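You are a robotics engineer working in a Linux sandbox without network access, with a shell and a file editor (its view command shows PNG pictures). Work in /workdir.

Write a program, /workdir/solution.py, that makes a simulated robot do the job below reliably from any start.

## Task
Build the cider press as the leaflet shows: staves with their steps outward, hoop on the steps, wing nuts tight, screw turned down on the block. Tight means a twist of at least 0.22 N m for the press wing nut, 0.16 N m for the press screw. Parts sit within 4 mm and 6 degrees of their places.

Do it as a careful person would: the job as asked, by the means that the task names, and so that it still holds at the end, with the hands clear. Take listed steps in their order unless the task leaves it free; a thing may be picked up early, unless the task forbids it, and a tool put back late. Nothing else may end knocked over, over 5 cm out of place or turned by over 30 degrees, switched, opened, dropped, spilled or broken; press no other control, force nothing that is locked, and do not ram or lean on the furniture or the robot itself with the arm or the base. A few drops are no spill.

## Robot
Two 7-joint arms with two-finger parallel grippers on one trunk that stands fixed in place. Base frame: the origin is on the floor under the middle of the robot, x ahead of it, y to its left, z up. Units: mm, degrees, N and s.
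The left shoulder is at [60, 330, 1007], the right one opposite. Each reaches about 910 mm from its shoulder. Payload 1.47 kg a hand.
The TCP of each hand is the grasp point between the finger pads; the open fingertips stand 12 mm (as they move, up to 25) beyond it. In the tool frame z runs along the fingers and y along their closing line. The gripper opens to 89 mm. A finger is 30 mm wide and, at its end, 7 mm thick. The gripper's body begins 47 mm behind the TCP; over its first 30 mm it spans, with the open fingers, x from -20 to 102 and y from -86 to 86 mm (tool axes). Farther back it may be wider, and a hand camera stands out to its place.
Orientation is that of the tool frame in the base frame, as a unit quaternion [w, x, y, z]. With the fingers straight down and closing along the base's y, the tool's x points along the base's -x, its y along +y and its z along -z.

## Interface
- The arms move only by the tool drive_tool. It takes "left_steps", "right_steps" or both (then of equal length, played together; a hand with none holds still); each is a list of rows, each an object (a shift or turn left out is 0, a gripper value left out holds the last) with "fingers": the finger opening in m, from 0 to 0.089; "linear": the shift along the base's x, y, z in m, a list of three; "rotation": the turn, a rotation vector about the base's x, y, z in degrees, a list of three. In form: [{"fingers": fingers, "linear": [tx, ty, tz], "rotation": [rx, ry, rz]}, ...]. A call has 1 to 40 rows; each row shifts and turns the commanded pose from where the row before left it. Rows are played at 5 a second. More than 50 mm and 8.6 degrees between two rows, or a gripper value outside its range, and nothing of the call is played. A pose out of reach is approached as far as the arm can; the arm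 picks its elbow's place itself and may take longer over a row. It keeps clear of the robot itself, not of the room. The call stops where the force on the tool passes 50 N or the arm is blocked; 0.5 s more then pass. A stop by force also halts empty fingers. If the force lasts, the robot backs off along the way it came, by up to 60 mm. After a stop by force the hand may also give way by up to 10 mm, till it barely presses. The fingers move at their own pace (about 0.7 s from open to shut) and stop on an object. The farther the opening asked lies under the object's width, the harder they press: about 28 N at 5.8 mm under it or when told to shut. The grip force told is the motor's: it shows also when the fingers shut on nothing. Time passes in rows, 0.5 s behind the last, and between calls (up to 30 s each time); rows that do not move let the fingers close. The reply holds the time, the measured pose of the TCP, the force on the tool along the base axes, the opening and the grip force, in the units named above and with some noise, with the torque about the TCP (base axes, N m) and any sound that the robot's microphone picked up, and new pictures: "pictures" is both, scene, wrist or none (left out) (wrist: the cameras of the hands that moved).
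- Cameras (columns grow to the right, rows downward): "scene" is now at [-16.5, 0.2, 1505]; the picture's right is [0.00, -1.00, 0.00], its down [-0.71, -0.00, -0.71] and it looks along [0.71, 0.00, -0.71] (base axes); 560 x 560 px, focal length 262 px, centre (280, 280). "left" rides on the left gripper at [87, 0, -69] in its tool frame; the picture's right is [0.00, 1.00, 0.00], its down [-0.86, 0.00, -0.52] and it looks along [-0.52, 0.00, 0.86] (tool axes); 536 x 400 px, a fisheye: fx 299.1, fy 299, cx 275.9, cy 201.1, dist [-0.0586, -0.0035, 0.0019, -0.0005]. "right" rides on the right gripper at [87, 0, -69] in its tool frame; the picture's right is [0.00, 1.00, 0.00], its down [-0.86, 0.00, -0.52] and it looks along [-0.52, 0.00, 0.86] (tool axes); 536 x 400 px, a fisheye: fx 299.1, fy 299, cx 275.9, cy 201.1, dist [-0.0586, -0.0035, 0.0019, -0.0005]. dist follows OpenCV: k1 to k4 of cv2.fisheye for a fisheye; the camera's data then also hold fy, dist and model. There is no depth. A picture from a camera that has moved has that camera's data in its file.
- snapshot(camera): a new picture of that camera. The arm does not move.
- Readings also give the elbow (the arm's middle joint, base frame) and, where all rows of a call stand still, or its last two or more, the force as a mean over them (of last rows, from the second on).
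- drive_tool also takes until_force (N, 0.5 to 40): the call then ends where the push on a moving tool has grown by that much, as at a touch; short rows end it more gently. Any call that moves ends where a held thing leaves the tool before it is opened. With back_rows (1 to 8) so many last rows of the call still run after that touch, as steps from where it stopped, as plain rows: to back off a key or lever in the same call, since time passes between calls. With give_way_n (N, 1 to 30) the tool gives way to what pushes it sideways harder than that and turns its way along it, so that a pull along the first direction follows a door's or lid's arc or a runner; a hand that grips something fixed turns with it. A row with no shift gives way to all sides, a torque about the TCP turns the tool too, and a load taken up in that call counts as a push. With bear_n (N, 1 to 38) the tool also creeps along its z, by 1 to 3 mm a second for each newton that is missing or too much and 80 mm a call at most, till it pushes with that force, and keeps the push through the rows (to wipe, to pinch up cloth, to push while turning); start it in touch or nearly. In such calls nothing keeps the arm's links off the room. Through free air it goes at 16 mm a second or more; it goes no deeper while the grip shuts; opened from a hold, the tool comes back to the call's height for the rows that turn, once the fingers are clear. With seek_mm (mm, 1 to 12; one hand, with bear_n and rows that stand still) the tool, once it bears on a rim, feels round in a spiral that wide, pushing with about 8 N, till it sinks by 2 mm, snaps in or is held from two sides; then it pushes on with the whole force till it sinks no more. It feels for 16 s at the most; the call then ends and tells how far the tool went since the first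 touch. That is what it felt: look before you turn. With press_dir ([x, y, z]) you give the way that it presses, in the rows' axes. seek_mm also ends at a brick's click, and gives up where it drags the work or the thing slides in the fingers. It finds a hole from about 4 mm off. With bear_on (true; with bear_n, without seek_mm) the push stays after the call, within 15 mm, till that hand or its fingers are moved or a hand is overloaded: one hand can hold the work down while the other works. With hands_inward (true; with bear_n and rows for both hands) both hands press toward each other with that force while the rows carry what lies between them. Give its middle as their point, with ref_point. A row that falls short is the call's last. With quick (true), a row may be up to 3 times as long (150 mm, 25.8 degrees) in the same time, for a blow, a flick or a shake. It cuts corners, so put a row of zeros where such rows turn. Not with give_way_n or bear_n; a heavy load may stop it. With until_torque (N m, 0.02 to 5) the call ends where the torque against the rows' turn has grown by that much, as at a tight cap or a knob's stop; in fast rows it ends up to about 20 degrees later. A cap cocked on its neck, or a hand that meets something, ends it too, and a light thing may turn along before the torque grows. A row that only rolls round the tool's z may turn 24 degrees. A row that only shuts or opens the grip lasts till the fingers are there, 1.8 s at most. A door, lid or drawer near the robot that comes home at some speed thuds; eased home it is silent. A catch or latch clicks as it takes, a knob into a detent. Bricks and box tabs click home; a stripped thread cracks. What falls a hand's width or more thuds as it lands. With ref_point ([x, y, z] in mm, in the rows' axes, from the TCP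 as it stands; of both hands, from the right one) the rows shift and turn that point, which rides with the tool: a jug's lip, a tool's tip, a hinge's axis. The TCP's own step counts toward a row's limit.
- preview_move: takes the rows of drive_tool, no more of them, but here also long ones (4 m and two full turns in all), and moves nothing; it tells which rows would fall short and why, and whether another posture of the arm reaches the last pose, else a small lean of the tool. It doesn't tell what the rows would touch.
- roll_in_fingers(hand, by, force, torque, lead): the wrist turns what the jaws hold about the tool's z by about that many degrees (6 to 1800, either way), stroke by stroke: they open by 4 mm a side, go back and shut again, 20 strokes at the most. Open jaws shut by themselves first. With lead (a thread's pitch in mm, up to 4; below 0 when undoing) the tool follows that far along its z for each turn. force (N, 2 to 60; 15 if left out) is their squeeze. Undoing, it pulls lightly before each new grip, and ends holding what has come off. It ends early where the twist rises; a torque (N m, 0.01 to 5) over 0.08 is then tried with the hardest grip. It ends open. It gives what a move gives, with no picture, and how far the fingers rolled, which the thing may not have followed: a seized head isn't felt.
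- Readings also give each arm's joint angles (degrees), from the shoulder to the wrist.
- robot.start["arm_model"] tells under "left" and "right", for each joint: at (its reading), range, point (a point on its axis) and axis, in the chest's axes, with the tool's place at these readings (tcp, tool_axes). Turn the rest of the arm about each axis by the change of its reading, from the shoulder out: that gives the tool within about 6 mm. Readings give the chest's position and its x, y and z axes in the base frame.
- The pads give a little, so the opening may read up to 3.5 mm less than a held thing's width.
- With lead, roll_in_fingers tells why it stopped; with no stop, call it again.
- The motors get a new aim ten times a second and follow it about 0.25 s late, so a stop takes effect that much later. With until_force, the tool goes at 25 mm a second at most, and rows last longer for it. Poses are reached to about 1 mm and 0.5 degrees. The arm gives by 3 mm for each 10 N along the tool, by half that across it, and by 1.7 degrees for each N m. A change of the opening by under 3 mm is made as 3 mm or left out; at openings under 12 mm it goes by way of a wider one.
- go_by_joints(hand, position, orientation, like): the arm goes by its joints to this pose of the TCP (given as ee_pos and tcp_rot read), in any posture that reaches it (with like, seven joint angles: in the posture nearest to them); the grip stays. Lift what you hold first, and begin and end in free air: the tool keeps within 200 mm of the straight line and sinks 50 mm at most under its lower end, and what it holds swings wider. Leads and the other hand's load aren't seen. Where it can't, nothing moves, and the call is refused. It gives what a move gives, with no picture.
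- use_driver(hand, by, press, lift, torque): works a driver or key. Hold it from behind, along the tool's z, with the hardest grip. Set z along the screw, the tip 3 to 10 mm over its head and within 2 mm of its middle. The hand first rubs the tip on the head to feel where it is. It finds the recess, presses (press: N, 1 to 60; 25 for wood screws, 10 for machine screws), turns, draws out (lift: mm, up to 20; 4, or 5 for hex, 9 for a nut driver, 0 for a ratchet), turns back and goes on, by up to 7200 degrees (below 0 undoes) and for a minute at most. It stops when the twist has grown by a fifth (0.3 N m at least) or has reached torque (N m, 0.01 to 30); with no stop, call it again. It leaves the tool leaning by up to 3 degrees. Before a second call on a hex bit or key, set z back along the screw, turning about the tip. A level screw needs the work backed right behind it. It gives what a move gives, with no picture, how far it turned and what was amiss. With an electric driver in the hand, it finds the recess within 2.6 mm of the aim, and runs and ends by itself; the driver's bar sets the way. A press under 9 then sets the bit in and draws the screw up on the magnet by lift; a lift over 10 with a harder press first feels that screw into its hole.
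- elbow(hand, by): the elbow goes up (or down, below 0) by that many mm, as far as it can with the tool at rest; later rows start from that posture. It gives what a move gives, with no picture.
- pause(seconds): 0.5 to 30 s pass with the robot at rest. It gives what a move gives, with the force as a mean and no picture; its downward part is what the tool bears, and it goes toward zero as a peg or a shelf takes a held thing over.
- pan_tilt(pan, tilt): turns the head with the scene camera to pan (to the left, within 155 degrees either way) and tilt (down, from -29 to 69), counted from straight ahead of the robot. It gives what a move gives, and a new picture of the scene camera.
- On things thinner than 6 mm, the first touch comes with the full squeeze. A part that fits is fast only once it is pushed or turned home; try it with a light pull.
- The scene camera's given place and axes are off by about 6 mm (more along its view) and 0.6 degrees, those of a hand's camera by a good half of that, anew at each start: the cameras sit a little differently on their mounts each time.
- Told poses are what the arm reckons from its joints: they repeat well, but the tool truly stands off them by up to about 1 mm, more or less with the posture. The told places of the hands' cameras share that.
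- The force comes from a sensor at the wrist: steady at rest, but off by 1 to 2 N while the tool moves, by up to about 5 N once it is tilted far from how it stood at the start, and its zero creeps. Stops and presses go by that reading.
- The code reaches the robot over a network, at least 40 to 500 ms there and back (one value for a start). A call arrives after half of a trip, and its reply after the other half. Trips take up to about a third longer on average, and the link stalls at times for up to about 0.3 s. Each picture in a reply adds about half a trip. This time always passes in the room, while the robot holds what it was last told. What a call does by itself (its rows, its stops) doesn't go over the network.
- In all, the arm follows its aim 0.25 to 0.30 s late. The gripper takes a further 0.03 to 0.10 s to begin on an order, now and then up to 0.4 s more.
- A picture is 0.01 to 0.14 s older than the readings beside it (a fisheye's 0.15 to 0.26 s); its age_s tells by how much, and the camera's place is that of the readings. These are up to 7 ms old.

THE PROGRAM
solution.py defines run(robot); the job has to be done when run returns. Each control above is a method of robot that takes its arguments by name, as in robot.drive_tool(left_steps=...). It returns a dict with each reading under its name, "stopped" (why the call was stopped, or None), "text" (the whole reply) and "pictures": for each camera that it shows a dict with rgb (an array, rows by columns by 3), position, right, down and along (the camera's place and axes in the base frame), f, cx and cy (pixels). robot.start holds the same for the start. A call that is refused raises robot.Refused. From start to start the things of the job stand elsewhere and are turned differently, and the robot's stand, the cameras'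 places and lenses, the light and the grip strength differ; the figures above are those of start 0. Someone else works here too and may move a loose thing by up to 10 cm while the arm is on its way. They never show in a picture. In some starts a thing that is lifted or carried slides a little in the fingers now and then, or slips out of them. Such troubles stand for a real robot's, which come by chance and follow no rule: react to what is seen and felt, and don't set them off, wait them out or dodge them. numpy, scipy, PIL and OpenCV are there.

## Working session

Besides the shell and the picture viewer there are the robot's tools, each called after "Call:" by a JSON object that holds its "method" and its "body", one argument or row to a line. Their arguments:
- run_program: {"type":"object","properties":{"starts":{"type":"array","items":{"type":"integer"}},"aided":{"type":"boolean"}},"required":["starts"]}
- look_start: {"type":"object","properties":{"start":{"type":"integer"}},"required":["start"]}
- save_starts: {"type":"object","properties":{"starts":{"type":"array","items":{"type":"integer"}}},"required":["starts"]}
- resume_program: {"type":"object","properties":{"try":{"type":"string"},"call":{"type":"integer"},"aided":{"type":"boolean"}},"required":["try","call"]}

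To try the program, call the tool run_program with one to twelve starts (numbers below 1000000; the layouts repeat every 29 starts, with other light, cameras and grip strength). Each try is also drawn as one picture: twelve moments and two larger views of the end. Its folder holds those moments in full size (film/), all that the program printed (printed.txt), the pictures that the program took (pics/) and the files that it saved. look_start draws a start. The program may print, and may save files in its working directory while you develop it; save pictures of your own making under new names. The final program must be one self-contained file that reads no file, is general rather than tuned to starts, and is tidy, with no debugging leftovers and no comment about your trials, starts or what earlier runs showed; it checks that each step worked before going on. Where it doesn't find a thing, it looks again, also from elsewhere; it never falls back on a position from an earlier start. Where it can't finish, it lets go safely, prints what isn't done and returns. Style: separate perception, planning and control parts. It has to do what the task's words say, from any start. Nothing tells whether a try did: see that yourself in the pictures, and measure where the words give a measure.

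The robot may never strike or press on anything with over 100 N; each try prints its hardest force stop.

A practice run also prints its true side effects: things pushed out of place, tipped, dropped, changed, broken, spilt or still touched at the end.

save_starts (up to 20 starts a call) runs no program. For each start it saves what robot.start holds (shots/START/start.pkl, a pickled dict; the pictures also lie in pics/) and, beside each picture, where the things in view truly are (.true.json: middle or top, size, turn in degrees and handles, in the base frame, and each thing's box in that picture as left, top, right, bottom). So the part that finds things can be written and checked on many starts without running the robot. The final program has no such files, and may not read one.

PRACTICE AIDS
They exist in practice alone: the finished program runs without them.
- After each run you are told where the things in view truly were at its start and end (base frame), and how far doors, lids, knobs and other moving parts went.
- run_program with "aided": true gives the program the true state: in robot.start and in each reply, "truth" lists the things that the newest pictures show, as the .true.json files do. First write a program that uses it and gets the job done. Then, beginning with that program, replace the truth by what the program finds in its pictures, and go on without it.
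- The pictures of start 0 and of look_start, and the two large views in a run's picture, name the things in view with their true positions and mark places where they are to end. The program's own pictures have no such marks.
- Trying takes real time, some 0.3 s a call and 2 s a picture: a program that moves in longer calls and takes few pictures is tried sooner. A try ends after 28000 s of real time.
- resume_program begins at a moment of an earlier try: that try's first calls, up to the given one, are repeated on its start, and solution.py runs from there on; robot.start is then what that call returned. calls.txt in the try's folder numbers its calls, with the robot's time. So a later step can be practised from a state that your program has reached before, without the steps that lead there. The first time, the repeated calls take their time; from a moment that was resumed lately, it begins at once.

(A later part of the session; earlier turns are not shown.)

```bash
cd /workdir && cat dev/lib0.py dev/lib1.py dev/cam.py dev/kin.py
```

```text
import numpy as np, pickle, cv2, json
from scipy.spatial.transform import Rotation as Rot
def q2R(q): return Rot.from_quat([q[1],q[2],q[3],q[0]]).as_matrix()
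def R2q(R):
    q=Rot.from_matrix(R).as_quat(); return [float(q[3]),float(q[0]),float(q[1]),float(q[2])]
DOWN=np.diag([-1.,1,-1])
def Rz(a): return Rot.from_euler('z',a,degrees=True).as_matrix()
def Ry(a): return Rot.from_euler('y',a,degrees=True).as_matrix()
def Rx(a): return Rot.from_euler('x',a,degrees=True).as_matrix()
def tool(yaw=0,pitch=0): return Rz(yaw)@Ry(-pitch)@DOWN
class B:
    def __init__(s,robot):
        s.r=robot; s.last=robot.start; s.n=0; s.pics=[]
    def pose(s,h): return np.array(s.last[h+'_ee_pos'],float), q2R(s.last[h+'_tcp_rot'])
    def rows(s,h,p,R,step=40,rstep=8,fingers=None):
        p0,R0=s.pose(h); d=np.array(p,float)-p0; rv=Rot.from_matrix(R@R0.T).as_rotvec(degrees=True)
        n=int(max(1,np.ceil(np.linalg.norm(d)/step),np.ceil(np.linalg.norm(rv)/rstep)))
        rows=[{'linear':list(d/n/1000),'rotation':list(rv/n)} for _ in range(n)]
        if fingers is not None: rows[0]['fingers']=fingers/1000
        return rows
    def drive(s,h,rows,**k):
        for i in range(0,len(rows),40):
            s.last=s.r.drive_tool(**{h+'_steps':rows[i:i+40]},**k)
            if s.last['stopped']: print('STOP',s.last['stopped']); break
        return s.last
    def move(s,h,p,R,step=40,fingers=None,**k):
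        s.drive(h,s.rows(h,p,R,step,fingers=fingers),**k)
        p1,R1=s.pose(h)
        print(h,'to',np.round(p,1),'err',np.round(p1-p,1),round(np.degrees(Rot.from_matrix(R@R1.T).magnitude()),2),s.last[h+'_joint angles'],s.last[h+'_contact_force'])
    def snap(s,cam,name):
        r=s.r.snapshot(camera=cam); p=r['pictures'][cam]
        pickle.dump({'pic':p,'truth':r.get('truth'),'read':{k:v for k,v in s.last.items() if k not in('pictures',)}},open(f'{name}.pkl','wb'))
        cv2.imwrite(f'{name}.png',p['rgb'][:,:,::-1])
        if 0:
            t=r['truth']; t=t['things'] if isinstance(t,dict) else t
            print(name,[(x['name'],x['centre'],x['size'],x.get('yaw')) for x in t if x['name']!='oak stave'])
        return r
    def look(s,h,target,dist,yaw,pitch,name):
        R=tool(yaw,pitch); al=R@np.array([-.517,0,.856]); c=np.array(target,float)-dist*al
        s.move(h,c-R@np.array([87,0,-69.]),R); s.r.pause(seconds=0.5); return s.snap(h,name)
def T(az,tilt,roll=0):
    a,t=np.radians([az,tilt]); z=np.array([np.sin(t)*np.cos(a),np.sin(t)*np.sin(a),-np.cos(t)]); x=np.array([np.cos(t)*np.cos(a),np.cos(t)*np.sin(a),np.sin(t)])
    return np.column_stack([x,np.cross(z,x),z])@Rz(roll)
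SH={'left':np.array([60,330,1007.]),'right':np.array([60,-330,1007.])}
def stretch(h,p,R):
    v=np.array(p)-247*R[:,2]-SH[h]; a=v@R[:,2]; return np.hypot(a,np.linalg.norm(v-a*R[:,2])-76)
CAMP=np.array([87,0,-69.]); CAMA=np.array([-.517,0,.856])
def viewpose(target,dist,az,tilt):
    R=T(az,tilt); return np.array(target,float)-dist*(R@CAMA)-R@CAMP,R
def view(b,h,target,dist,az,tilt,name):
    p,R=viewpose(target,dist,az,tilt); print(name,'stretch',round(stretch(h,p,R)))
    b.move(h,p,R); b.r.pause(seconds=0.5); return b.snap(h,name)
def flip(b,h):
    s=1 if h=='left' else -1
    b.last=b.r.go_by_joints(hand=h,position=[480,s*400,1100],orientation=R2q(T(0,20)),like=[0,-10,0,90,0,100,0])
    print(b.last['text'])
np.set_printoptions(suppress=True,linewidth=160,precision=2)
def dirv(a): return np.array([np.cos(np.radians(a)),np.sin(np.radians(a)),0])
Z=np.array([0,0,1.])
def tip(w):
    y=w/2-9; return 59.1+np.sqrt(55**2-y*y)+61-150
def show(b,h,tag,p=None,R=None):
    L=b.last; p1,R1=b.pose(h)
    print(tag,'t',L['time'],'p',p1 if p is None else p1-p,'r' ,'' if R is None else Rot.from_matrix(R1@R.T).as_rotvec(degrees=True),'F',L[h+'_contact_force'],'M',L[h+'_wrist_torque'],'w',L[h+'_grip_width'],L[h+'_grasp_force'],L['stopped'] or '')
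    extra=[l for l in L['text'].split('\n') if not l.startswith(('left','right','time','chest','head'))]
    if extra: print('   ',extra)
def wait(b,s=.5): b.last=b.r.pause(seconds=s)
def grip(b,h,w): b.drive(h,[{'fingers':w/1000}])
def rel(b,h,d,n=1,rot=(0,0,0),**k): b.drive(h,[{'linear':list(np.array(d,float)/n/1000),'rotation':list(np.array(rot,float)/n)} for _ in range(n)],**k)
def settle(b,h,p,R,n=2):
    for i in range(n):
        b.drive(h,b.rows(h,p,R)+[{}]); show(b,h,'  settle',p,R)
exec_marker=None
class Arm:
    def __init__(s,b,h):
        s.b=b;s.h=h;s.sync()
    def sync(s): s.p,s.R=s.b.pose(s.h)
    def pose(s): return s.b.pose(s.h)
    def path(s,way,step=40,rstep=8,fingers=None,rest=0,**k):
        rows=[];poses=[(s.p,s.R)]
        for p,R in way:
            p=np.array(p,float);p0,R0=poses[-1]; d=p-p0; rv=Rot.from_matrix(R@R0.T).as_rotvec(degrees=True)
            n=int(max(1,np.ceil(np.linalg.norm(d)/step-1e-6),np.ceil(np.linalg.norm(rv)/rstep-1e-6)))
            for i in range(1,n+1):
                rows.append({'linear':list(d/n/1000),'rotation':list(rv/n)}); poses.append((p0+d*i/n,Rot.from_rotvec(rv*i/n,degrees=True).as_matrix()@R0))
        for i in range(rest): rows.append({}); poses.append(poses[-1])
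        if fingers is not None: rows[0]['fingers']=fingers/1000
        for i in range(0,len(rows),40):
            s.b.last=s.b.r.drive_tool(**{s.h+'_steps':rows[i:i+40]},**k)
            if s.b.last['stopped']:
                import re
                m=re.search(r'row (\d+)',s.b.last['stopped'])
                if m:
                    j=i+int(m.group(1)); (p0,R0),(p1,R1)=poses[j-1],poses[j]; d=p1-p0; pm,Rm=s.pose()
                    if np.linalg.norm(d)>1e-3 and np.allclose(R0,R1): s.p=p0+d*((pm-p0)@d)/(d@d); s.R=R0
                    else: s.sync()
                else: s.sync()
                return False
        s.p,s.R=poses[-1]
        if 'bear_n' in k: s.p=s.pose()[0]
        return True
    def go(s,p,R=None,**k): return s.path([(p,s.R if R is None else R)],**k)
    def by(s,d,**k): return s.go(s.p+np.array(d,float),**k)
    def grip(s,w): s.b.last=s.b.r.drive_tool(**{s.h+'_steps':[{'fingers':w/1000}]})
    def swing(s,p,R,like=(0,10,0,100,0,50,0)):
        s.b.last=s.b.r.go_by_joints(hand=s.h,position=list(map(float,p)),orientation=R2q(R),like=list(like)); s.p,s.R=np.array(p,float),R
    def show(s,tag,p=None,R=None): show(s.b,s.h,tag,s.p if p is None else p,s.R if R is None else R); 
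    def at(s,tag): show(s.b,s.h,tag,None,s.R); print('     q',s.b.last[s.h+'_joint angles'])
def tcp_for(tipc,R,w): return np.array(tipc,float)-tip(w)*R[:,2]
def turn(A,P,ang,dz=0,**k):
    n=int(np.ceil(abs(ang)/8)); p,R=A.p,A.R; P=np.array([P[0],P[1],0.])
    return A.path([(P+Rz(ang*i/n)@(p-P)+Z*dz*i/n,Rz(ang*i/n)@R) for i in range(1,n+1)],**k)
def roll(A,ang,per=22,pre=(),post=(),**k):
    n=int(np.ceil(abs(ang)/per)); z=A.R[:,2]
    rows=list(pre)+[{'rotation':list(z*ang/n)} for i in range(n)]+list(post)
    A.b.last=A.b.r.drive_tool(**{A.h+'_steps':rows},**k)
    if A.b.last['stopped']:
        rv=Rot.from_matrix(A.pose()[1]@A.R.T).as_rotvec(degrees=True)@z; ang=(rv-ang/2+180)%360-180+ang/2
    A.R=A.R@Rz(ang); return ang
import numpy as np, pickle, cv2, json
class Cam:
    def __init__(s,p):
        s.p=p; s.c=np.array(p['position'],float); s.R=np.array([p['right'],p['down'],p['along']],float)
        s.f=np.array([p['f'],p.get('fy',p['f'])]); s.pp=np.array([p['cx'],p['cy']]); s.k=p.get('dist') if p.get('model')=='fisheye' else None
        s.rgb=p.get('rgb')
    def proj(s,P):
        X=(np.asarray(P,float)-s.c)@s.R.T
        if s.k is None: return X[...,:2]/X[...,2:]*s.f+s.pp
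        r=np.hypot(X[...,0],X[...,1])+1e-9; t=np.arctan2(r,X[...,2]); t2=t*t; k=s.k
        td=t*(1+t2*(k[0]+t2*(k[1]+t2*(k[2]+t2*k[3]))))
        return X[...,:2]*(td/r)[...,None]*s.f+s.pp
    def ray(s,uv):
        m=(np.asarray(uv,float)-s.pp)/s.f
        if s.k is None: d=np.concatenate([m,np.ones(m.shape[:-1]+(1,))],-1)
        else:
            td=np.linalg.norm(m,axis=-1)+1e-12; t=td.copy(); k=s.k
            for _ in range(10):
                t2=t*t; t=td/(1+t2*(k[0]+t2*(k[1]+t2*(k[2]+t2*k[3]))))
            d=np.concatenate([m*(np.sin(t)/td)[...,None],np.cos(t)[...,None]],-1)
        d=d@s.R; return d/np.linalg.norm(d,axis=-1,keepdims=True)
    def hit(s,uv,z):
        d=s.ray(uv); return s.c+d*((z-s.c[2])/d[...,2])[...,None]
    def ortho(s,O,U,V,nu,nv):
        u,v=np.meshgrid(np.arange(nu),np.arange(nv)); P=np.array(O)+u[...,None]*np.array(U)+v[...,None]*np.array(V)
        m=s.proj(P).astype(np.float32); return cv2.remap(s.rgb,m[...,0],m[...,1],cv2.INTER_CUBIC)
def load(f): return Cam(pickle.load(open(f,'rb'))['pic'])
def tri(cams,uvs):
    A=np.zeros((3,3));b=np.zeros(3)
    for c,uv in zip(cams,uvs):
        d=c.ray(uv);M=np.eye(3)-np.outer(d,d);A+=M;b+=M@c.c
    P=np.linalg.solve(A,b); return P,[np.round(c.proj(P)-uv,1) for c,uv in zip(cams,uvs)]
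from scipy.spatial.transform import Rotation as Rot
import copy
def corr(c,e):
    d=copy.copy(c); d.c=c.c+np.array(e[3:6])@c.R; d.R=Rot.from_rotvec(np.array(e[:3]),degrees=True).as_matrix()@c.R; return d
import numpy as np, pickle
from scipy.spatial.transform import Rotation as Rot
exec(open('/workdir/dev/lib0.py').read())
ST=pickle.load(open('/workdir/shots/0/start.pkl','rb'))
def rodr(a,t):
    K=np.array([[0,-a[2],a[1]],[a[2],0,-a[0]],[-a[1],a[0],0]]); return np.eye(3)+np.sin(t)*K+(1-np.cos(t))*K@K
class Kin:
    def __init__(s,h):
        m=ST['arm_model'][h]; s.at=np.array(m['at']); s.rng=np.array(m['range']); s.pt=np.array(m['point'])+[0,0,1007]; s.ax=np.array(m['axis']); s.ax/=np.linalg.norm(s.ax,axis=1)[:,None]
        s.tcp=np.array(m['tcp'])+[0,0,1007]; s.R0=np.array(m['tool_axes']).T
    def fk(s,q):
        R=np.eye(3);t=np.zeros(3);P=[];A=[]
        for i in range(7):
            P.append(R@s.pt[i]+t);A.append(R@s.ax[i]); r=rodr(s.ax[i],np.radians(q[i]-s.at[i])); t=t+R@(s.pt[i]-r@s.pt[i]); R=R@r
        return R@s.tcp+t,R@s.R0,np.array(P),np.array(A)
    def ik(s,p,R,q,w=None):
        q=np.array(q,float)
        for it in range(80):
            p1,R1,P,A=s.fk(q); e=np.r_[(p-p1)/300,Rot.from_matrix(R@R1.T).as_rotvec()]
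            if np.linalg.norm(e)<1e-4: return q
            J=np.vstack([np.cross(A,p1-P).T/300,A.T]); d=J.T@np.linalg.solve(J@J.T+1e-4*np.eye(6),e); d*=min(1,.3/abs(d).max())
            q=np.clip(q+np.degrees(d),s.rng[:,0]+3,s.rng[:,1]-3)
        return None
K={h:Kin(h) for h in('left','right')}
def allik(h,p,R,n=60):
    rs=np.random.RandomState(0); out=[]
    for i in range(n):
        q=K[h].ik(np.array(p,float),R,rs.uniform([-60,0,-90,30,-150,-60,-170],[90,80,90,120,150,150,170]))
        if q is not None: out.append(q)
    return out
```

```bash
cd /workdir && cat dev/e2.py dev/e3.py dev/e4.py dev/e5.py dev/e6.py dev/e7.py dev/e8.py dev/e9.py dev/e10.py dev/meas.py dev/mont.py; ls runs; ls v | head -80
```

```text
def run(robot):
    b=B(robot); b.snap=lambda c,n,f=b.snap:f(c,n)
    flip(b,'left'); flip(b,'right')
    b.snap('scene','s0')
    b.move('left',[760,100,1080],T(-20,70))
    b.move('left',[880,60,1020],T(-15,88)); robot.pause(seconds=.5); b.snap('left','leaf0')
    b.move('left',[880,-10,1030],T(-25,88)); robot.pause(seconds=.5); b.snap('left','leaf1')
    b.move('left',[760,50,1050],T(-25,60))
    view(b,'left',[745,10,770],330,-25,45,'p0')
    view(b,'left',[745,10,770],330,10,60,'p1')
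    view(b,'left',[745,10,770],360,-70,60,'p2')
    view(b,'left',[600,275,800],280,0,31,'k0')
    view(b,'left',[600,275,850],230,-60,70,'k1')
    view(b,'left',[600,275,850],230,70,70,'k2')
    view(b,'left',[793,288,750],260,0,35,'h0')
    view(b,'left',[793,288,750],330,0,60,'h1')
    view(b,'left',[620,410,745],260,10,31,'c0')
    b.move('left',[480,400,1100],T(0,20))
    view(b,'right',[745,10,770],400,25,50,'p3')
    view(b,'right',[745,10,770],330,25,45,'p4')
    view(b,'right',[803,-237,800],280,10,45,'b0')
    view(b,'right',[803,-237,850],260,10,70,'b1')
    view(b,'right',[720,-420,780],220,0,31,'w0')
    view(b,'right',[720,-420,780],220,0,80,'w1')
    view(b,'right',[620,-410,745],200,0,31,'n0')
    view(b,'right',[620,-410,745],200,20,70,'n1')
def run(robot):
    b=B(robot); flip(b,'left'); flip(b,'right'); h='left'
    yaw=-2; R=T(90+yaw,20); top=np.array([549,250,866.])+3.5*dirv(yaw)
    p=top-13*Z-tip(7)*R[:,2]
    b.move(h,p+70*Z,R,fingers=22); show(b,h,'moved',p+70*Z,R); print(b.last[h+'_tcp_rot'])
    for i in range(3): wait(b); show(b,h,'pause',p+70*Z,R)
    for i in range(3): rel(b,h,[0,0,0]); show(b,h,'zero',p+70*Z,R)
    for i in range(3): rel(b,h,[.3,0,0]); show(b,h,'+.3x',p+70*Z,R)
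    rel(b,h,[0,0,0],rot=[0,0,.2]); show(b,h,'+.2deg',p+70*Z,R)
    settle(b,h,p+70*Z,R); b.snap(h,'a0')
    b.move(h,p,R,step=20,until_force=5); show(b,h,'down',p,R); b.snap(h,'a1')
    grip(b,h,0); show(b,h,'shut',p,R); b.snap(h,'a2')
    rel(b,h,[0,0,40],4); show(b,h,'up',p,R)
    rel(b,h,[0,0,110],4); show(b,h,'up',p,R); b.snap(h,'a3')
    b.move(h,[560,150,1030],T(0,20)); wait(b); b.snap(h,'a4')
    view(b,'right',[560,130,1000],260,80,90,'g0')
    b.move(h,[560,150,1030],T(80,20)); wait(b); b.snap('right','g1')
    b.move('right',[480,-400,1100],T(0,20))
    R=T(0,20); top=np.array([745,9.8+66.5,900.]); p=top-13*Z-tip(7)*R[:,2]
    b.move(h,[700,60,1040],R); b.move(h,p+[-45,-16,60],R); b.move(h,p+5*Z,R); settle(b,h,p+5*Z,R); b.snap(h,'a5')
    rel(b,h,[0,0,-35],18,until_force=4); show(b,h,'insert',p,R); wait(b); show(b,h,'insert',p,R); b.snap(h,'a6')
def run(robot):
    b=B(robot); flip(b,'left'); flip(b,'right'); L=Arm(b,'left'); Rr=Arm(b,'right'); C=np.array([745,9.8,0])
    # block
    A=Rr; R=T(20,35); g=tcp_for(np.array([803,-237.5,850])+4*dirv(20),R,35)
    A.go(g+80*Z,R,fingers=60); A.go(g,step=20,until_force=5); A.grip(0); A.at('block grip'); A.by([0,0,150]); A.at('lift'); b.snap('right','b0')
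    d=g-[803,-237.5,740]; A.path([([690,-130,1030],R),([690,0,1030],R),(C+d+905*Z,R)]); b.snap('right','b1'); A.go(C+d+790*Z,step=20); A.by([0,0,-15],step=3,until_force=4); A.at('block down')
    A.grip(60); A.by([-30,0,110]); A.go([520,-380,1050],T(0,20))
    # beam
    A=L; R=T(-101,52); c=np.array([558,33,753.5]); g=tcp_for(c+10*dirv(-101),R,36)
    A.swing(g+[0,40,240],R,like=(0,30,0,90,-60,-30,0)); A.at('over beam'); A.go(g+100*Z,fingers=60); b.snap('left','m0'); A.go(g,step=20,until_force=5); A.at('at beam'); A.grip(0); A.at('beam grip')
    A.by([0,0,30],step=10,rest=2); A.at('lift'); b.snap('left','m1'); A.by([0,0,225])
    Q=Rz(11); R=Q@R; d=Q@(g-[558,33,740]); print(stretch('left',C+d+985*Z,R))
    A.go(C+d+990*Z,R,step=25); A.go(C+d+983*Z,rest=1); A.show('hover'); A.at('hover'); b.snap('left','m2')
    view(b,'right',[745,10,980],300,10,90,'m3'); Rr.sync()
    A.by([0,0,-60],step=3,until_force=5); A.at('beam down'); b.snap('right','m4')
def run(robot):
    b=B(robot); L=Arm(b,'left'); A=Arm(b,'right'); C=np.array([745,9.8,0]); P=C+[0,-122,0]
    L.grip(60); L.at('released'); L.by([0,30,70]); L.swing([500,400,1100],T(0,20)); b.snap('right','m5')
    A.swing([540,-350,1000],T(0,15))
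    R=T(-20,15); c=np.array([555.9,-346.6,740]); g=tcp_for(c+4.8*Z+1*dirv(-20),R,26)
    A.go(g+60*Z,R,fingers=42); A.go(g,step=10,until_force=4,rest=1); A.at('at collar'); A.grip(0); A.at('collar'); A.by([0,0,30]); b.snap('right','c0'); A.by([0,0,230])
    Q=Rz(38); R=Q@R; d=Q@(g-c); print(stretch('right',P+d+985*Z,R))
    A.go(P+d+992*Z,R); A.go(P+d+983*Z,rest=1); A.show('hover'); b.snap('right','c1'); A.by([0,0,-35],step=3,until_force=4); A.at('collar down'); print(A.p-d); b.snap('right','c2')
    A.grip(42); A.by([-10,0,40]); b.snap('right','c3')
    n=np.array([626,-384.1,740]); R=T(-73,15); g=tcp_for(n+4.8*Z+1*dirv(-73),R,18)
    A.go(g+250*Z,T(-30,15)); A.go(g+60*Z,R,fingers=34); A.go(g,step=10,until_force=4,rest=1); A.at('at nut'); b.snap('right','n0'); A.grip(0); A.at('nut'); A.by([0,0,30]); b.snap('right','n1'); A.by([0,0,230])
    Q=Rz(73+50); R=Q@R; d=Q@(g-n); print(stretch('right',P+d+985*Z,R))
    A.go(P+d+995*Z,R); A.go(P+d+983*Z,rest=1); A.show('hover'); b.snap('right','n2'); A.by([0,0,-25],step=2,until_force=4); A.at('nut down'); print(A.pose()[0]-d); b.snap('right','n3')
    view(b,'left',P+975*Z,200,-35,100,'n4')
def run(robot):
    b=B(robot); L=Arm(b,'left'); A=Arm(b,'right'); C=np.array([745,9.8,0]); P=C+[0,-122,0]
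    A.by([0,0,-1],rest=2); A.at('press')
    for i in range(4):
        turn(A,P,-16,0,rest=2); A.at('turn')
    b.snap('left','t0')
    A.by([0,0,3],step=1,until_force=3); A.at('pull'); A.by([0,0,-3],step=1,until_force=3); A.at('back')
    A.grip(44); A.at('open'); b.snap('left','t1'); b.snap('right','t2')
    A.by([0,0,40]); b.snap('left','t3'); b.snap('right','t4')
def run(robot):
    b=B(robot); L=Arm(b,'left'); A=Arm(b,'right'); C=np.array([745,9.8,0]); P=C+[0,-122,0]
    R=T(17,15,31); zt=986
    A.go(tcp_for(P+(zt+30)*Z,R,12),R,fingers=44); A.go(tcp_for(P+zt*Z,R,12),step=10); A.grip(13); A.at('fork'); b.snap('left','u0')
    got=roll(A,69,per=12,until_torque=.15); A.at(f'roll {got}')
    for i in range(14):
        got=roll(A,-180,pre=[{'fingers':.044}]); zt-=.6; A.go(tcp_for(P+zt*Z,R,12)); A.grip(13); A.at('fork')
        got=roll(A,180,per=15,until_torque=.15); A.at(f'roll {got}')
        if i%2==0 or got<170: b.snap('left',f'u{i+1}')
        if got<170: break
def run(robot):
    b=B(robot); L=Arm(b,'left'); A=Arm(b,'right'); C=np.array([745,9.8,0]); P=C+[0,-122,0]
    def rep(t):
        l=b.last; p,R=A.pose(); F=np.array(l['right_contact_force']); M=np.array(l['right_wrist_torque'])
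        print(t,'az',round(np.degrees(np.arctan2(R[1,0],R[0,0])),1),'F',F,'M',M,'axial',round(M[2]+np.cross(p-P,F)[2]/1000,3),l['right_grip_width'],l['right_grasp_force'],[x for x in l['text'].split('\n') if not x.startswith(('left','right','time','chest','head'))])
    roll(A,-8,post=[{},{}]); rep('back')
    for i in range(24):
        roll(A,3,post=[{},{}]); rep(i*3-5)
    b.snap('left','w0'); A.grip(44); A.by([0,0,30]); b.snap('right','w1')
def run(robot):
    b=B(robot); L=Arm(b,'left'); A=Arm(b,'right'); C=np.array([745,9.8,0])
    L.go(L.p+[-100,150,120],T(-20,60)); 
    s=np.array([704.2,-396.3,749]); R=T(-71,33); g=tcp_for(s+86*Z+6*dirv(-71),R,21)
    A.by([-40,-40,40]); A.go(g+100*Z,R); b.snap('right','s0'); A.go(g,step=20,until_force=4); A.grip(0); A.at('grip'); A.by([0,0,50],step=10); A.at('up'); b.snap('right','s1'); A.by([0,0,200])
    Q=Rz(71+26); R=Q@R; d=Q@(g-s); print(stretch('right',C+d+975*Z,R))
    A.path([([640,-150,1105],Rz(-40)@R),([660,-10,1085],R),(C+d+970*Z,R)]); A.go(C+d+959*Z,rest=1); A.show('hover'); b.snap('right','s2')
    view(b,'left',C+990*Z,260,-45,100,'s3')
    A.by([0,0,-50],step=2,until_force=4); A.at('down'); print(A.pose()[0]-d); b.snap('left','s4')
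def run(robot):
    b=B(robot); L=Arm(b,'left'); A=Arm(b,'right'); P=np.array([745,9.8,0])
    def rep(t):
        l=b.last; p,R=A.pose(); F=np.array(l['right_contact_force']); M=np.array(l['right_wrist_torque'])
        print(t,l['time'],'az',round(np.degrees(np.arctan2(R[1,0],R[0,0])),1),'F',F,'M',M,'axial',round(M[2]+np.cross(p-P,F)[2]/1000,3),l['right_grip_width'],l['right_grasp_force'],[x[:60] for x in l['text'].split('\n') if not x.startswith(('left','right','time','chest','head'))])
    A.grip(50); rep('open'); b.snap('left','x0')
    R=T(26,26); zt=1020.5-9; gap=27
    def spot(): return tcp_for(P+zt*Z+4*dirv(26),R,gap)
    print(stretch('right',spot(),R))
    A.go(spot(),R); A.grip(gap); got=roll(A,100,per=15,until_torque=.15); rep(got); b.snap('left','x1')
    for i in range(22):
        A.grip(89); A.by([0,0,18]); got=roll(A,-180); zt-=1.2; A.go(spot()); A.grip(gap); rep('fork')
        got=roll(A,180,per=15,until_torque=.15); rep(got)
        if i%2==0 or got<170: b.snap('left',f'x{i+2}')
        if got<170: break
    print(b.last['right_joint angles'])
import sys; sys.path.insert(0,'/workdir/dev')
from cam import *
def grid(c,O,U,V,u0,u1,v0,v1,s,step=10,title=''):
    # picture: u to the right, v upward
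    O,U,V=[np.array(a,float) for a in (O,U,V)]
    nu,nv=int((u1-u0)*s),int((v1-v0)*s)
    im=c.ortho(O+u0*U+v1*V,U/s,-V/s,nu,nv)[...,::-1].copy(); ov=im.copy()
    for u in range(int(np.ceil(u0/step))*step,int(u1)+1,step):
        x=int(round((u-u0)*s)); cv2.line(ov,(x,0),(x,nv),(0,255,255),1); cv2.putText(im,str(u),(x+1,nv-3),0,.38,(255,0,255),1)
    for v in range(int(np.ceil(v0/step))*step,int(v1)+1,step):
        y=int(round((v1-v)*s)); cv2.line(ov,(0,y),(nu,y),(0,255,255),1); cv2.putText(im,str(v),(1,y-2),0,.38,(255,0,255),1)
    im=cv2.addWeighted(im,.7,ov,.3,0); cv2.putText(im,title,(30,14),0,.5,(255,255,255),1)
    return im
def sheet(ims,cols,out='/workdir/v/a.png'):
    h=max(i.shape[0] for i in ims); w=max(i.shape[1] for i in ims); n=(len(ims)+cols-1)//cols
    W=np.zeros((n*h,cols*w,3),np.uint8)
    for k,i in enumerate(ims): W[k//cols*h:k//cols*h+i.shape[0],k%cols*w:k%cols*w+i.shape[1]]=i
    cv2.imwrite(out,W)
x=np.load('/workdir/dev/cal004.npy')
def c4(n):
    c=load('/workdir/runs/004_start1/'+n+'.pkl'); left=c.p['cx']==load('/workdir/runs/004_start1/p0.pkl').p['cx'] and n[0] in 'pkhcl' and n not in('p3','p4')
    return corr(c,x[5:11] if left else x[11:17])
X,Y,Z=np.eye(3)
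def dirv(a): return np.array([np.cos(np.radians(a)),np.sin(np.radians(a)),0])
def face(c,P):
    d=np.array(P,float)-c.c; d[2]=0; d/=np.linalg.norm(d); return np.array([d[1],-d[0],0])
import sys
from PIL import Image
# mont.py out cols scale files...   (hand pictures are turned upright with flag r:)
out,cols,sc=sys.argv[1],int(sys.argv[2]),float(sys.argv[3])
ims=[]
for f in sys.argv[4:]:
    crop=None
    if '@' in f: f,c=f.split('@'); crop=tuple(map(int,c.split(',')))
    rot=f.startswith('r:'); f=f[2:] if rot else f
    m=Image.open(f).convert('RGB')
    if crop: m=m.crop(crop)
    if rot: m=m.rotate(180)
    ims.append(m.resize((int(m.width*sc),int(m.height*sc)),Image.BICUBIC))
w=max(m.width for m in ims);h=max(m.height for m in ims)
W=Image.new('RGB',(w*cols,h*((len(ims)+cols-1)//cols)))
for i,m in enumerate(ims): W.paste(m,((i%cols)*w,(i//cols)*h))
W.save(out)
002_start1
003_start1
004_start1
005_start1
006_start1
007_start1
008_start1
009_start1
010_start1
011_start1
012_start1
013_start1
a.png
b.png
o_b0.png
o_b1.png
o_h1.png
o_k0.png
o_k1.png
o_p0.png
o_p1.png
o_p2.png
o_p3.png
o_p4.png
```

View /workdir/start0/pics/000_scene.png

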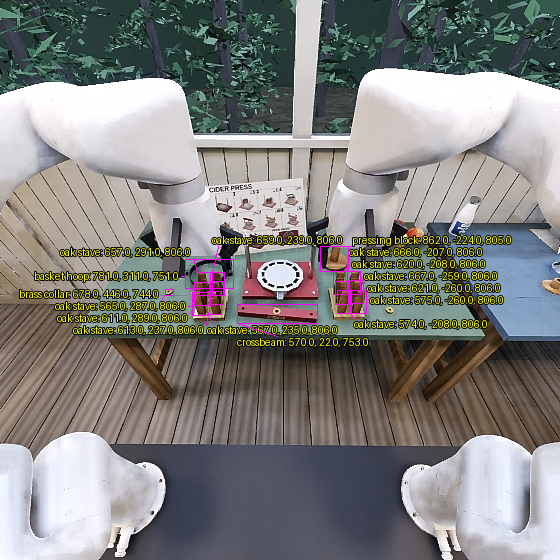

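```bash
cd /workdir && R=runs/004_start1 && python3 dev/mont.py v/a.png 3 1 r:$R/p0.png r:$R/k0.png r:$R/k1.png r:$R/h0.png r:$R/c0.png r:$R/b0.png r:$R/w0.png r:$R/n0.png r:$R/w1.png && python3 dev/mont.py v/b.png 2 1.5 r:$R/leaf0.png r:$R/leaf1.png $R/s0.png@140,160,440,360; cat shots/0/pics/000_scene.true.json | head -c 1500
```

```text
{"time_s": 0.0, "things": [{"name": "oak stave", "centre": [565.0, 287.0, 806.0], "size": [28.0, 14.0, 120.0], "yaw": -88.0, "tilt": 0, "foot_top_z": [746.0, 866.0], "box": [192, 292, 207, 315]}, {"name": "oak stave", "centre": [611.0, 289.0, 806.0], "size": [28.0, 14.0, 120.0], "yaw": -88.0, "tilt": 0, "foot_top_z": [746.0, 866.0], "box": [194, 282, 209, 305]}, {"name": "oak stave", "centre": [657.0, 291.0, 806.0], "size": [28.0, 14.0, 120.0], "yaw": -88.0, "tilt": 0, "foot_top_z": [746.0, 866.0], "box": [197, 272, 210, 295]}, {"name": "oak stave", "centre": [567.0, 235.0, 806.0], "size": [28.0, 14.0, 120.0], "yaw": -88.0, "tilt": 0, "foot_top_z": [746.0, 866.0], "box": [207, 291, 221, 314]}, {"name": "oak stave", "centre": [613.0, 237.0, 806.0], "size": [28.0, 14.0, 120.0], "yaw": -88.0, "tilt": 0, "foot_top_z": [746.0, 866.0], "box": [210, 281, 223, 304]}, {"name": "oak stave", "centre": [659.0, 239.0, 806.0], "size": [28.0, 14.0, 120.0], "yaw": -88.0, "tilt": 0, "foot_top_z": [746.0, 866.0], "box": [212, 272, 224, 295]}, {"name": "oak stave", "centre": [574.0, -208.0, 806.0], "size": [28.0, 14.0, 120.0], "yaw": -89.0, "tilt": 0, "foot_top_z": [746.0, 866.0], "box": [337, 290, 350, 313]}, {"name": "oak stave", "centre": [620.0, -208.0, 806.0], "size": [28.0, 14.0, 120.0], "yaw": -89.0, "tilt": 0, "foot_top_z": [746.0, 866.0], "box": [335, 281, 348, 304]}, {"name": "oak stave", "centre": [666.0, -207.0, 806.0], "size": [28.0, 14.0,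 120.0], "yaw": -89.0, "tilt": 0, "foot_top
```

View /workdir/v/a.png

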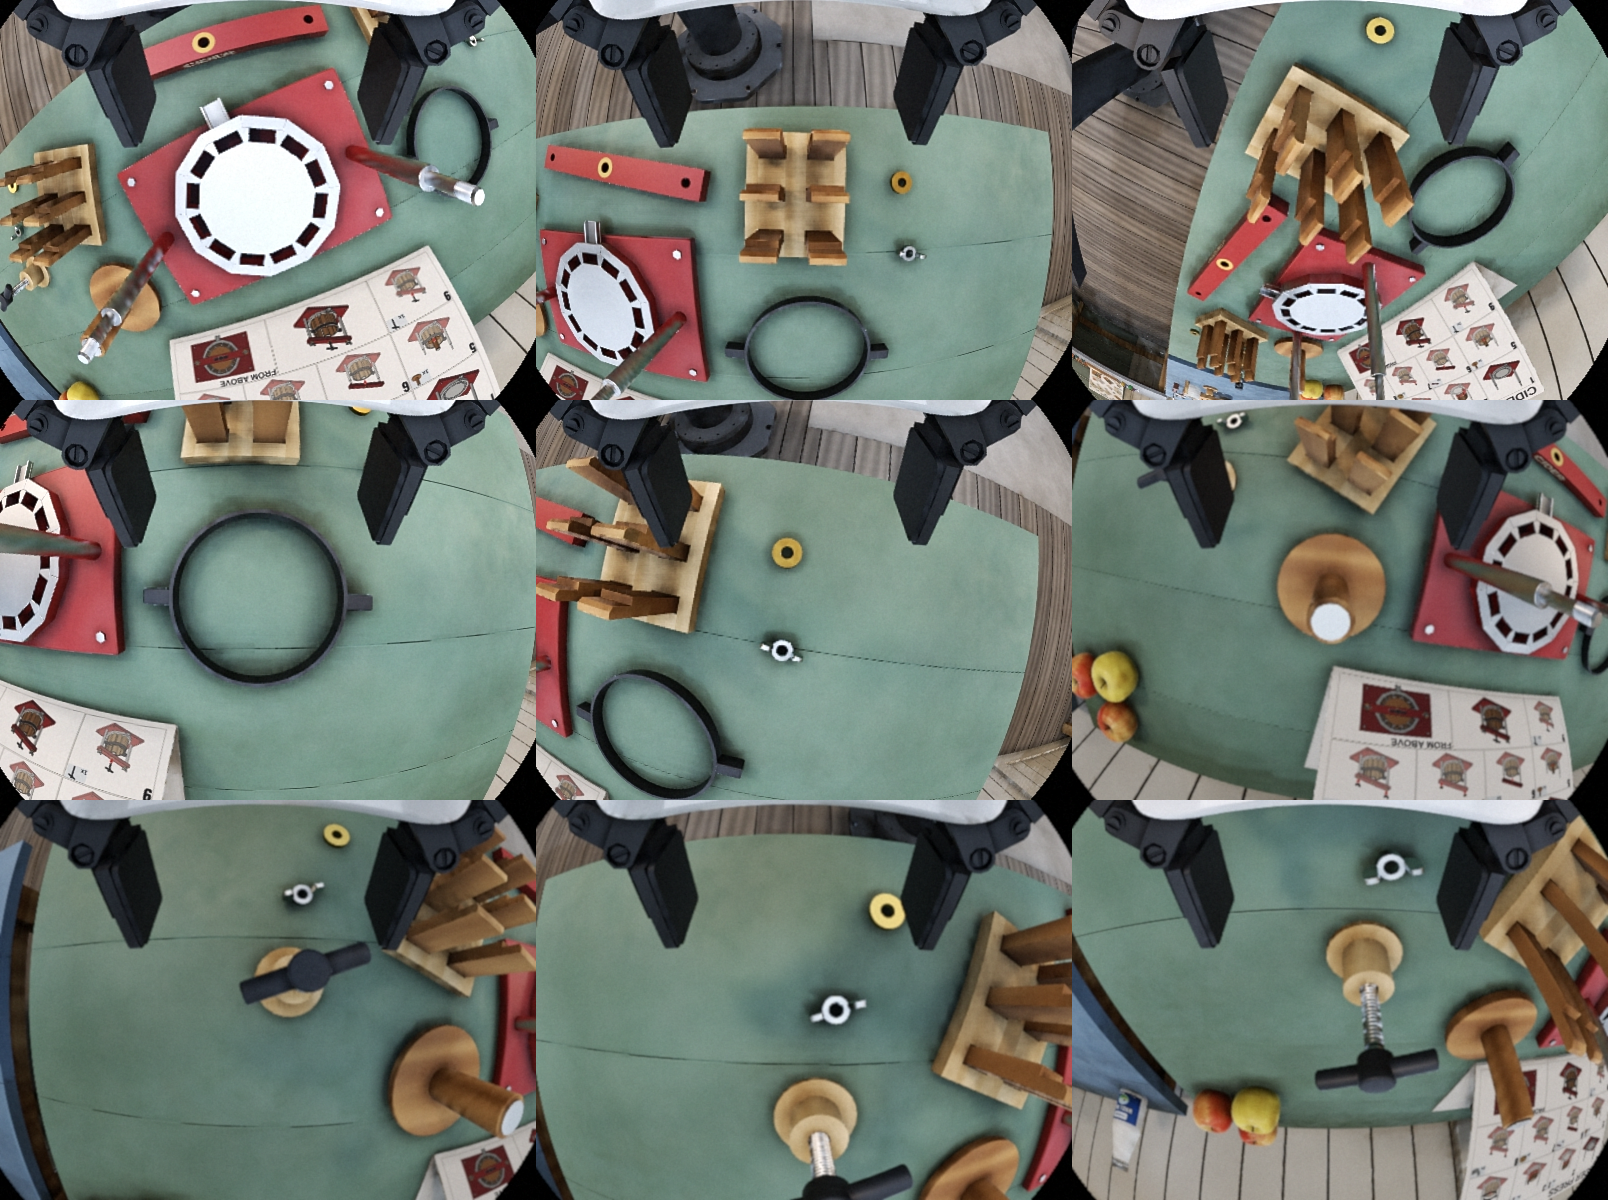

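View /workdir/v/b.png

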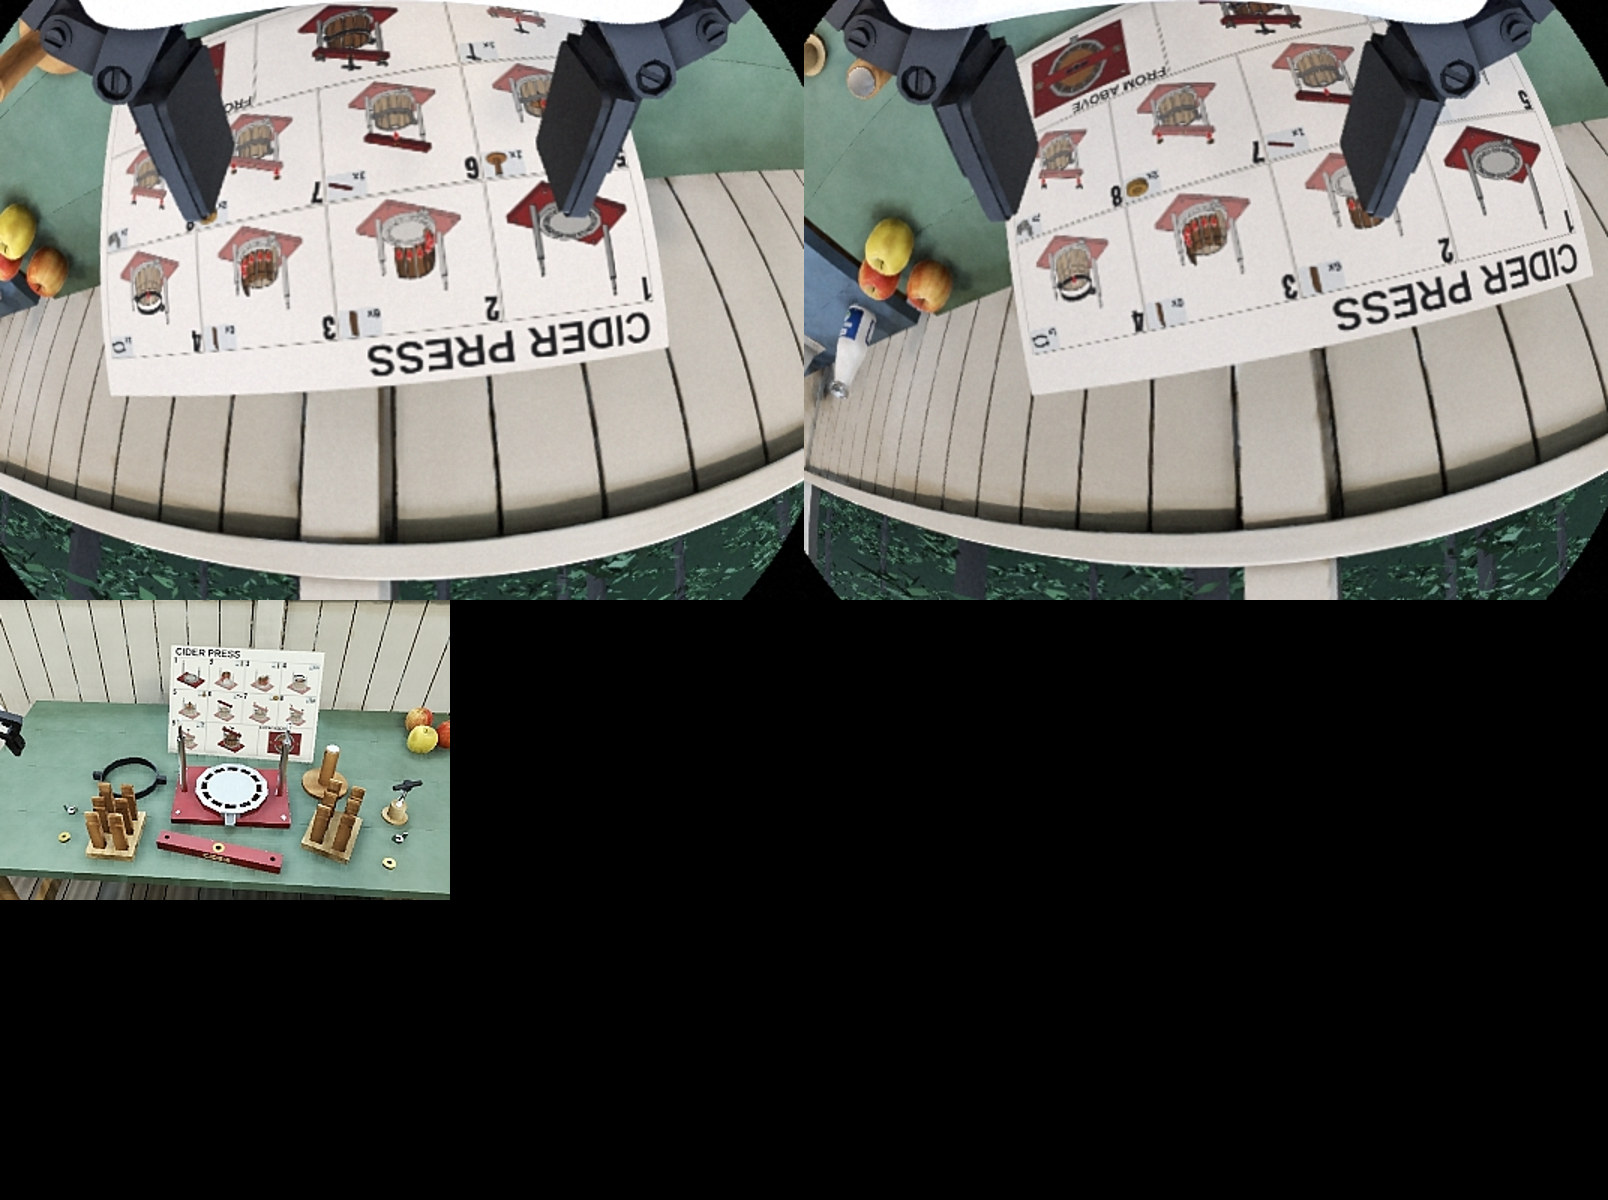

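```bash
cd /workdir && R=runs/004_start1 && python3 dev/mont.py v/a.png 1 3.2 $R/leaf1.png@20,130,536,400 && python3 dev/mont.py v/b.png 2 4 $R/p0.png@30,0,400,150  $R/b0.png@20,0,300,150; cat runs/013_start1/calls.txt | head -30; ls runs/013_start1
```

```text
1 3.2 s go_by_joints
2 6.6 s go_by_joints
3 9.4 s drive_tool
4 13.2 s drive_tool
5 14.4 s drive_tool
6 16.0 s drive_tool
7 16.1 s snapshot
8 18.9 s drive_tool
9 19.0 s snapshot
10 20.9 s drive_tool
11 22.0 s drive_tool
12 23.2 s drive_tool
13 24.5 s drive_tool
14 27.3 s drive_tool
15 29.5 s go_by_joints
16 30.9 s drive_tool
17 31.0 s snapshot
18 35.7 s drive_tool
19 37.3 s drive_tool
20 38.9 s drive_tool
21 39.0 s snapshot
22 40.9 s drive_tool
23 43.1 s drive_tool
24 44.1 s drive_tool
25 44.2 s snapshot
26 47.0 s drive_tool
27 48.1 s pause
28 48.2 s snapshot
29 52.4 s drive_tool
30 53.6 s drive_tool
calls.txt
film
film.png
pics
printed.txt
solution.py
x0.pkl
x0.png
x1.pkl
x1.png
x10.pkl
x10.png
x12.pkl
x12.png
x13.pkl
x13.png
x2.pkl
x2.png
x4.pkl
x4.png
x6.pkl
x6.png
x8.pkl
x8.png
```

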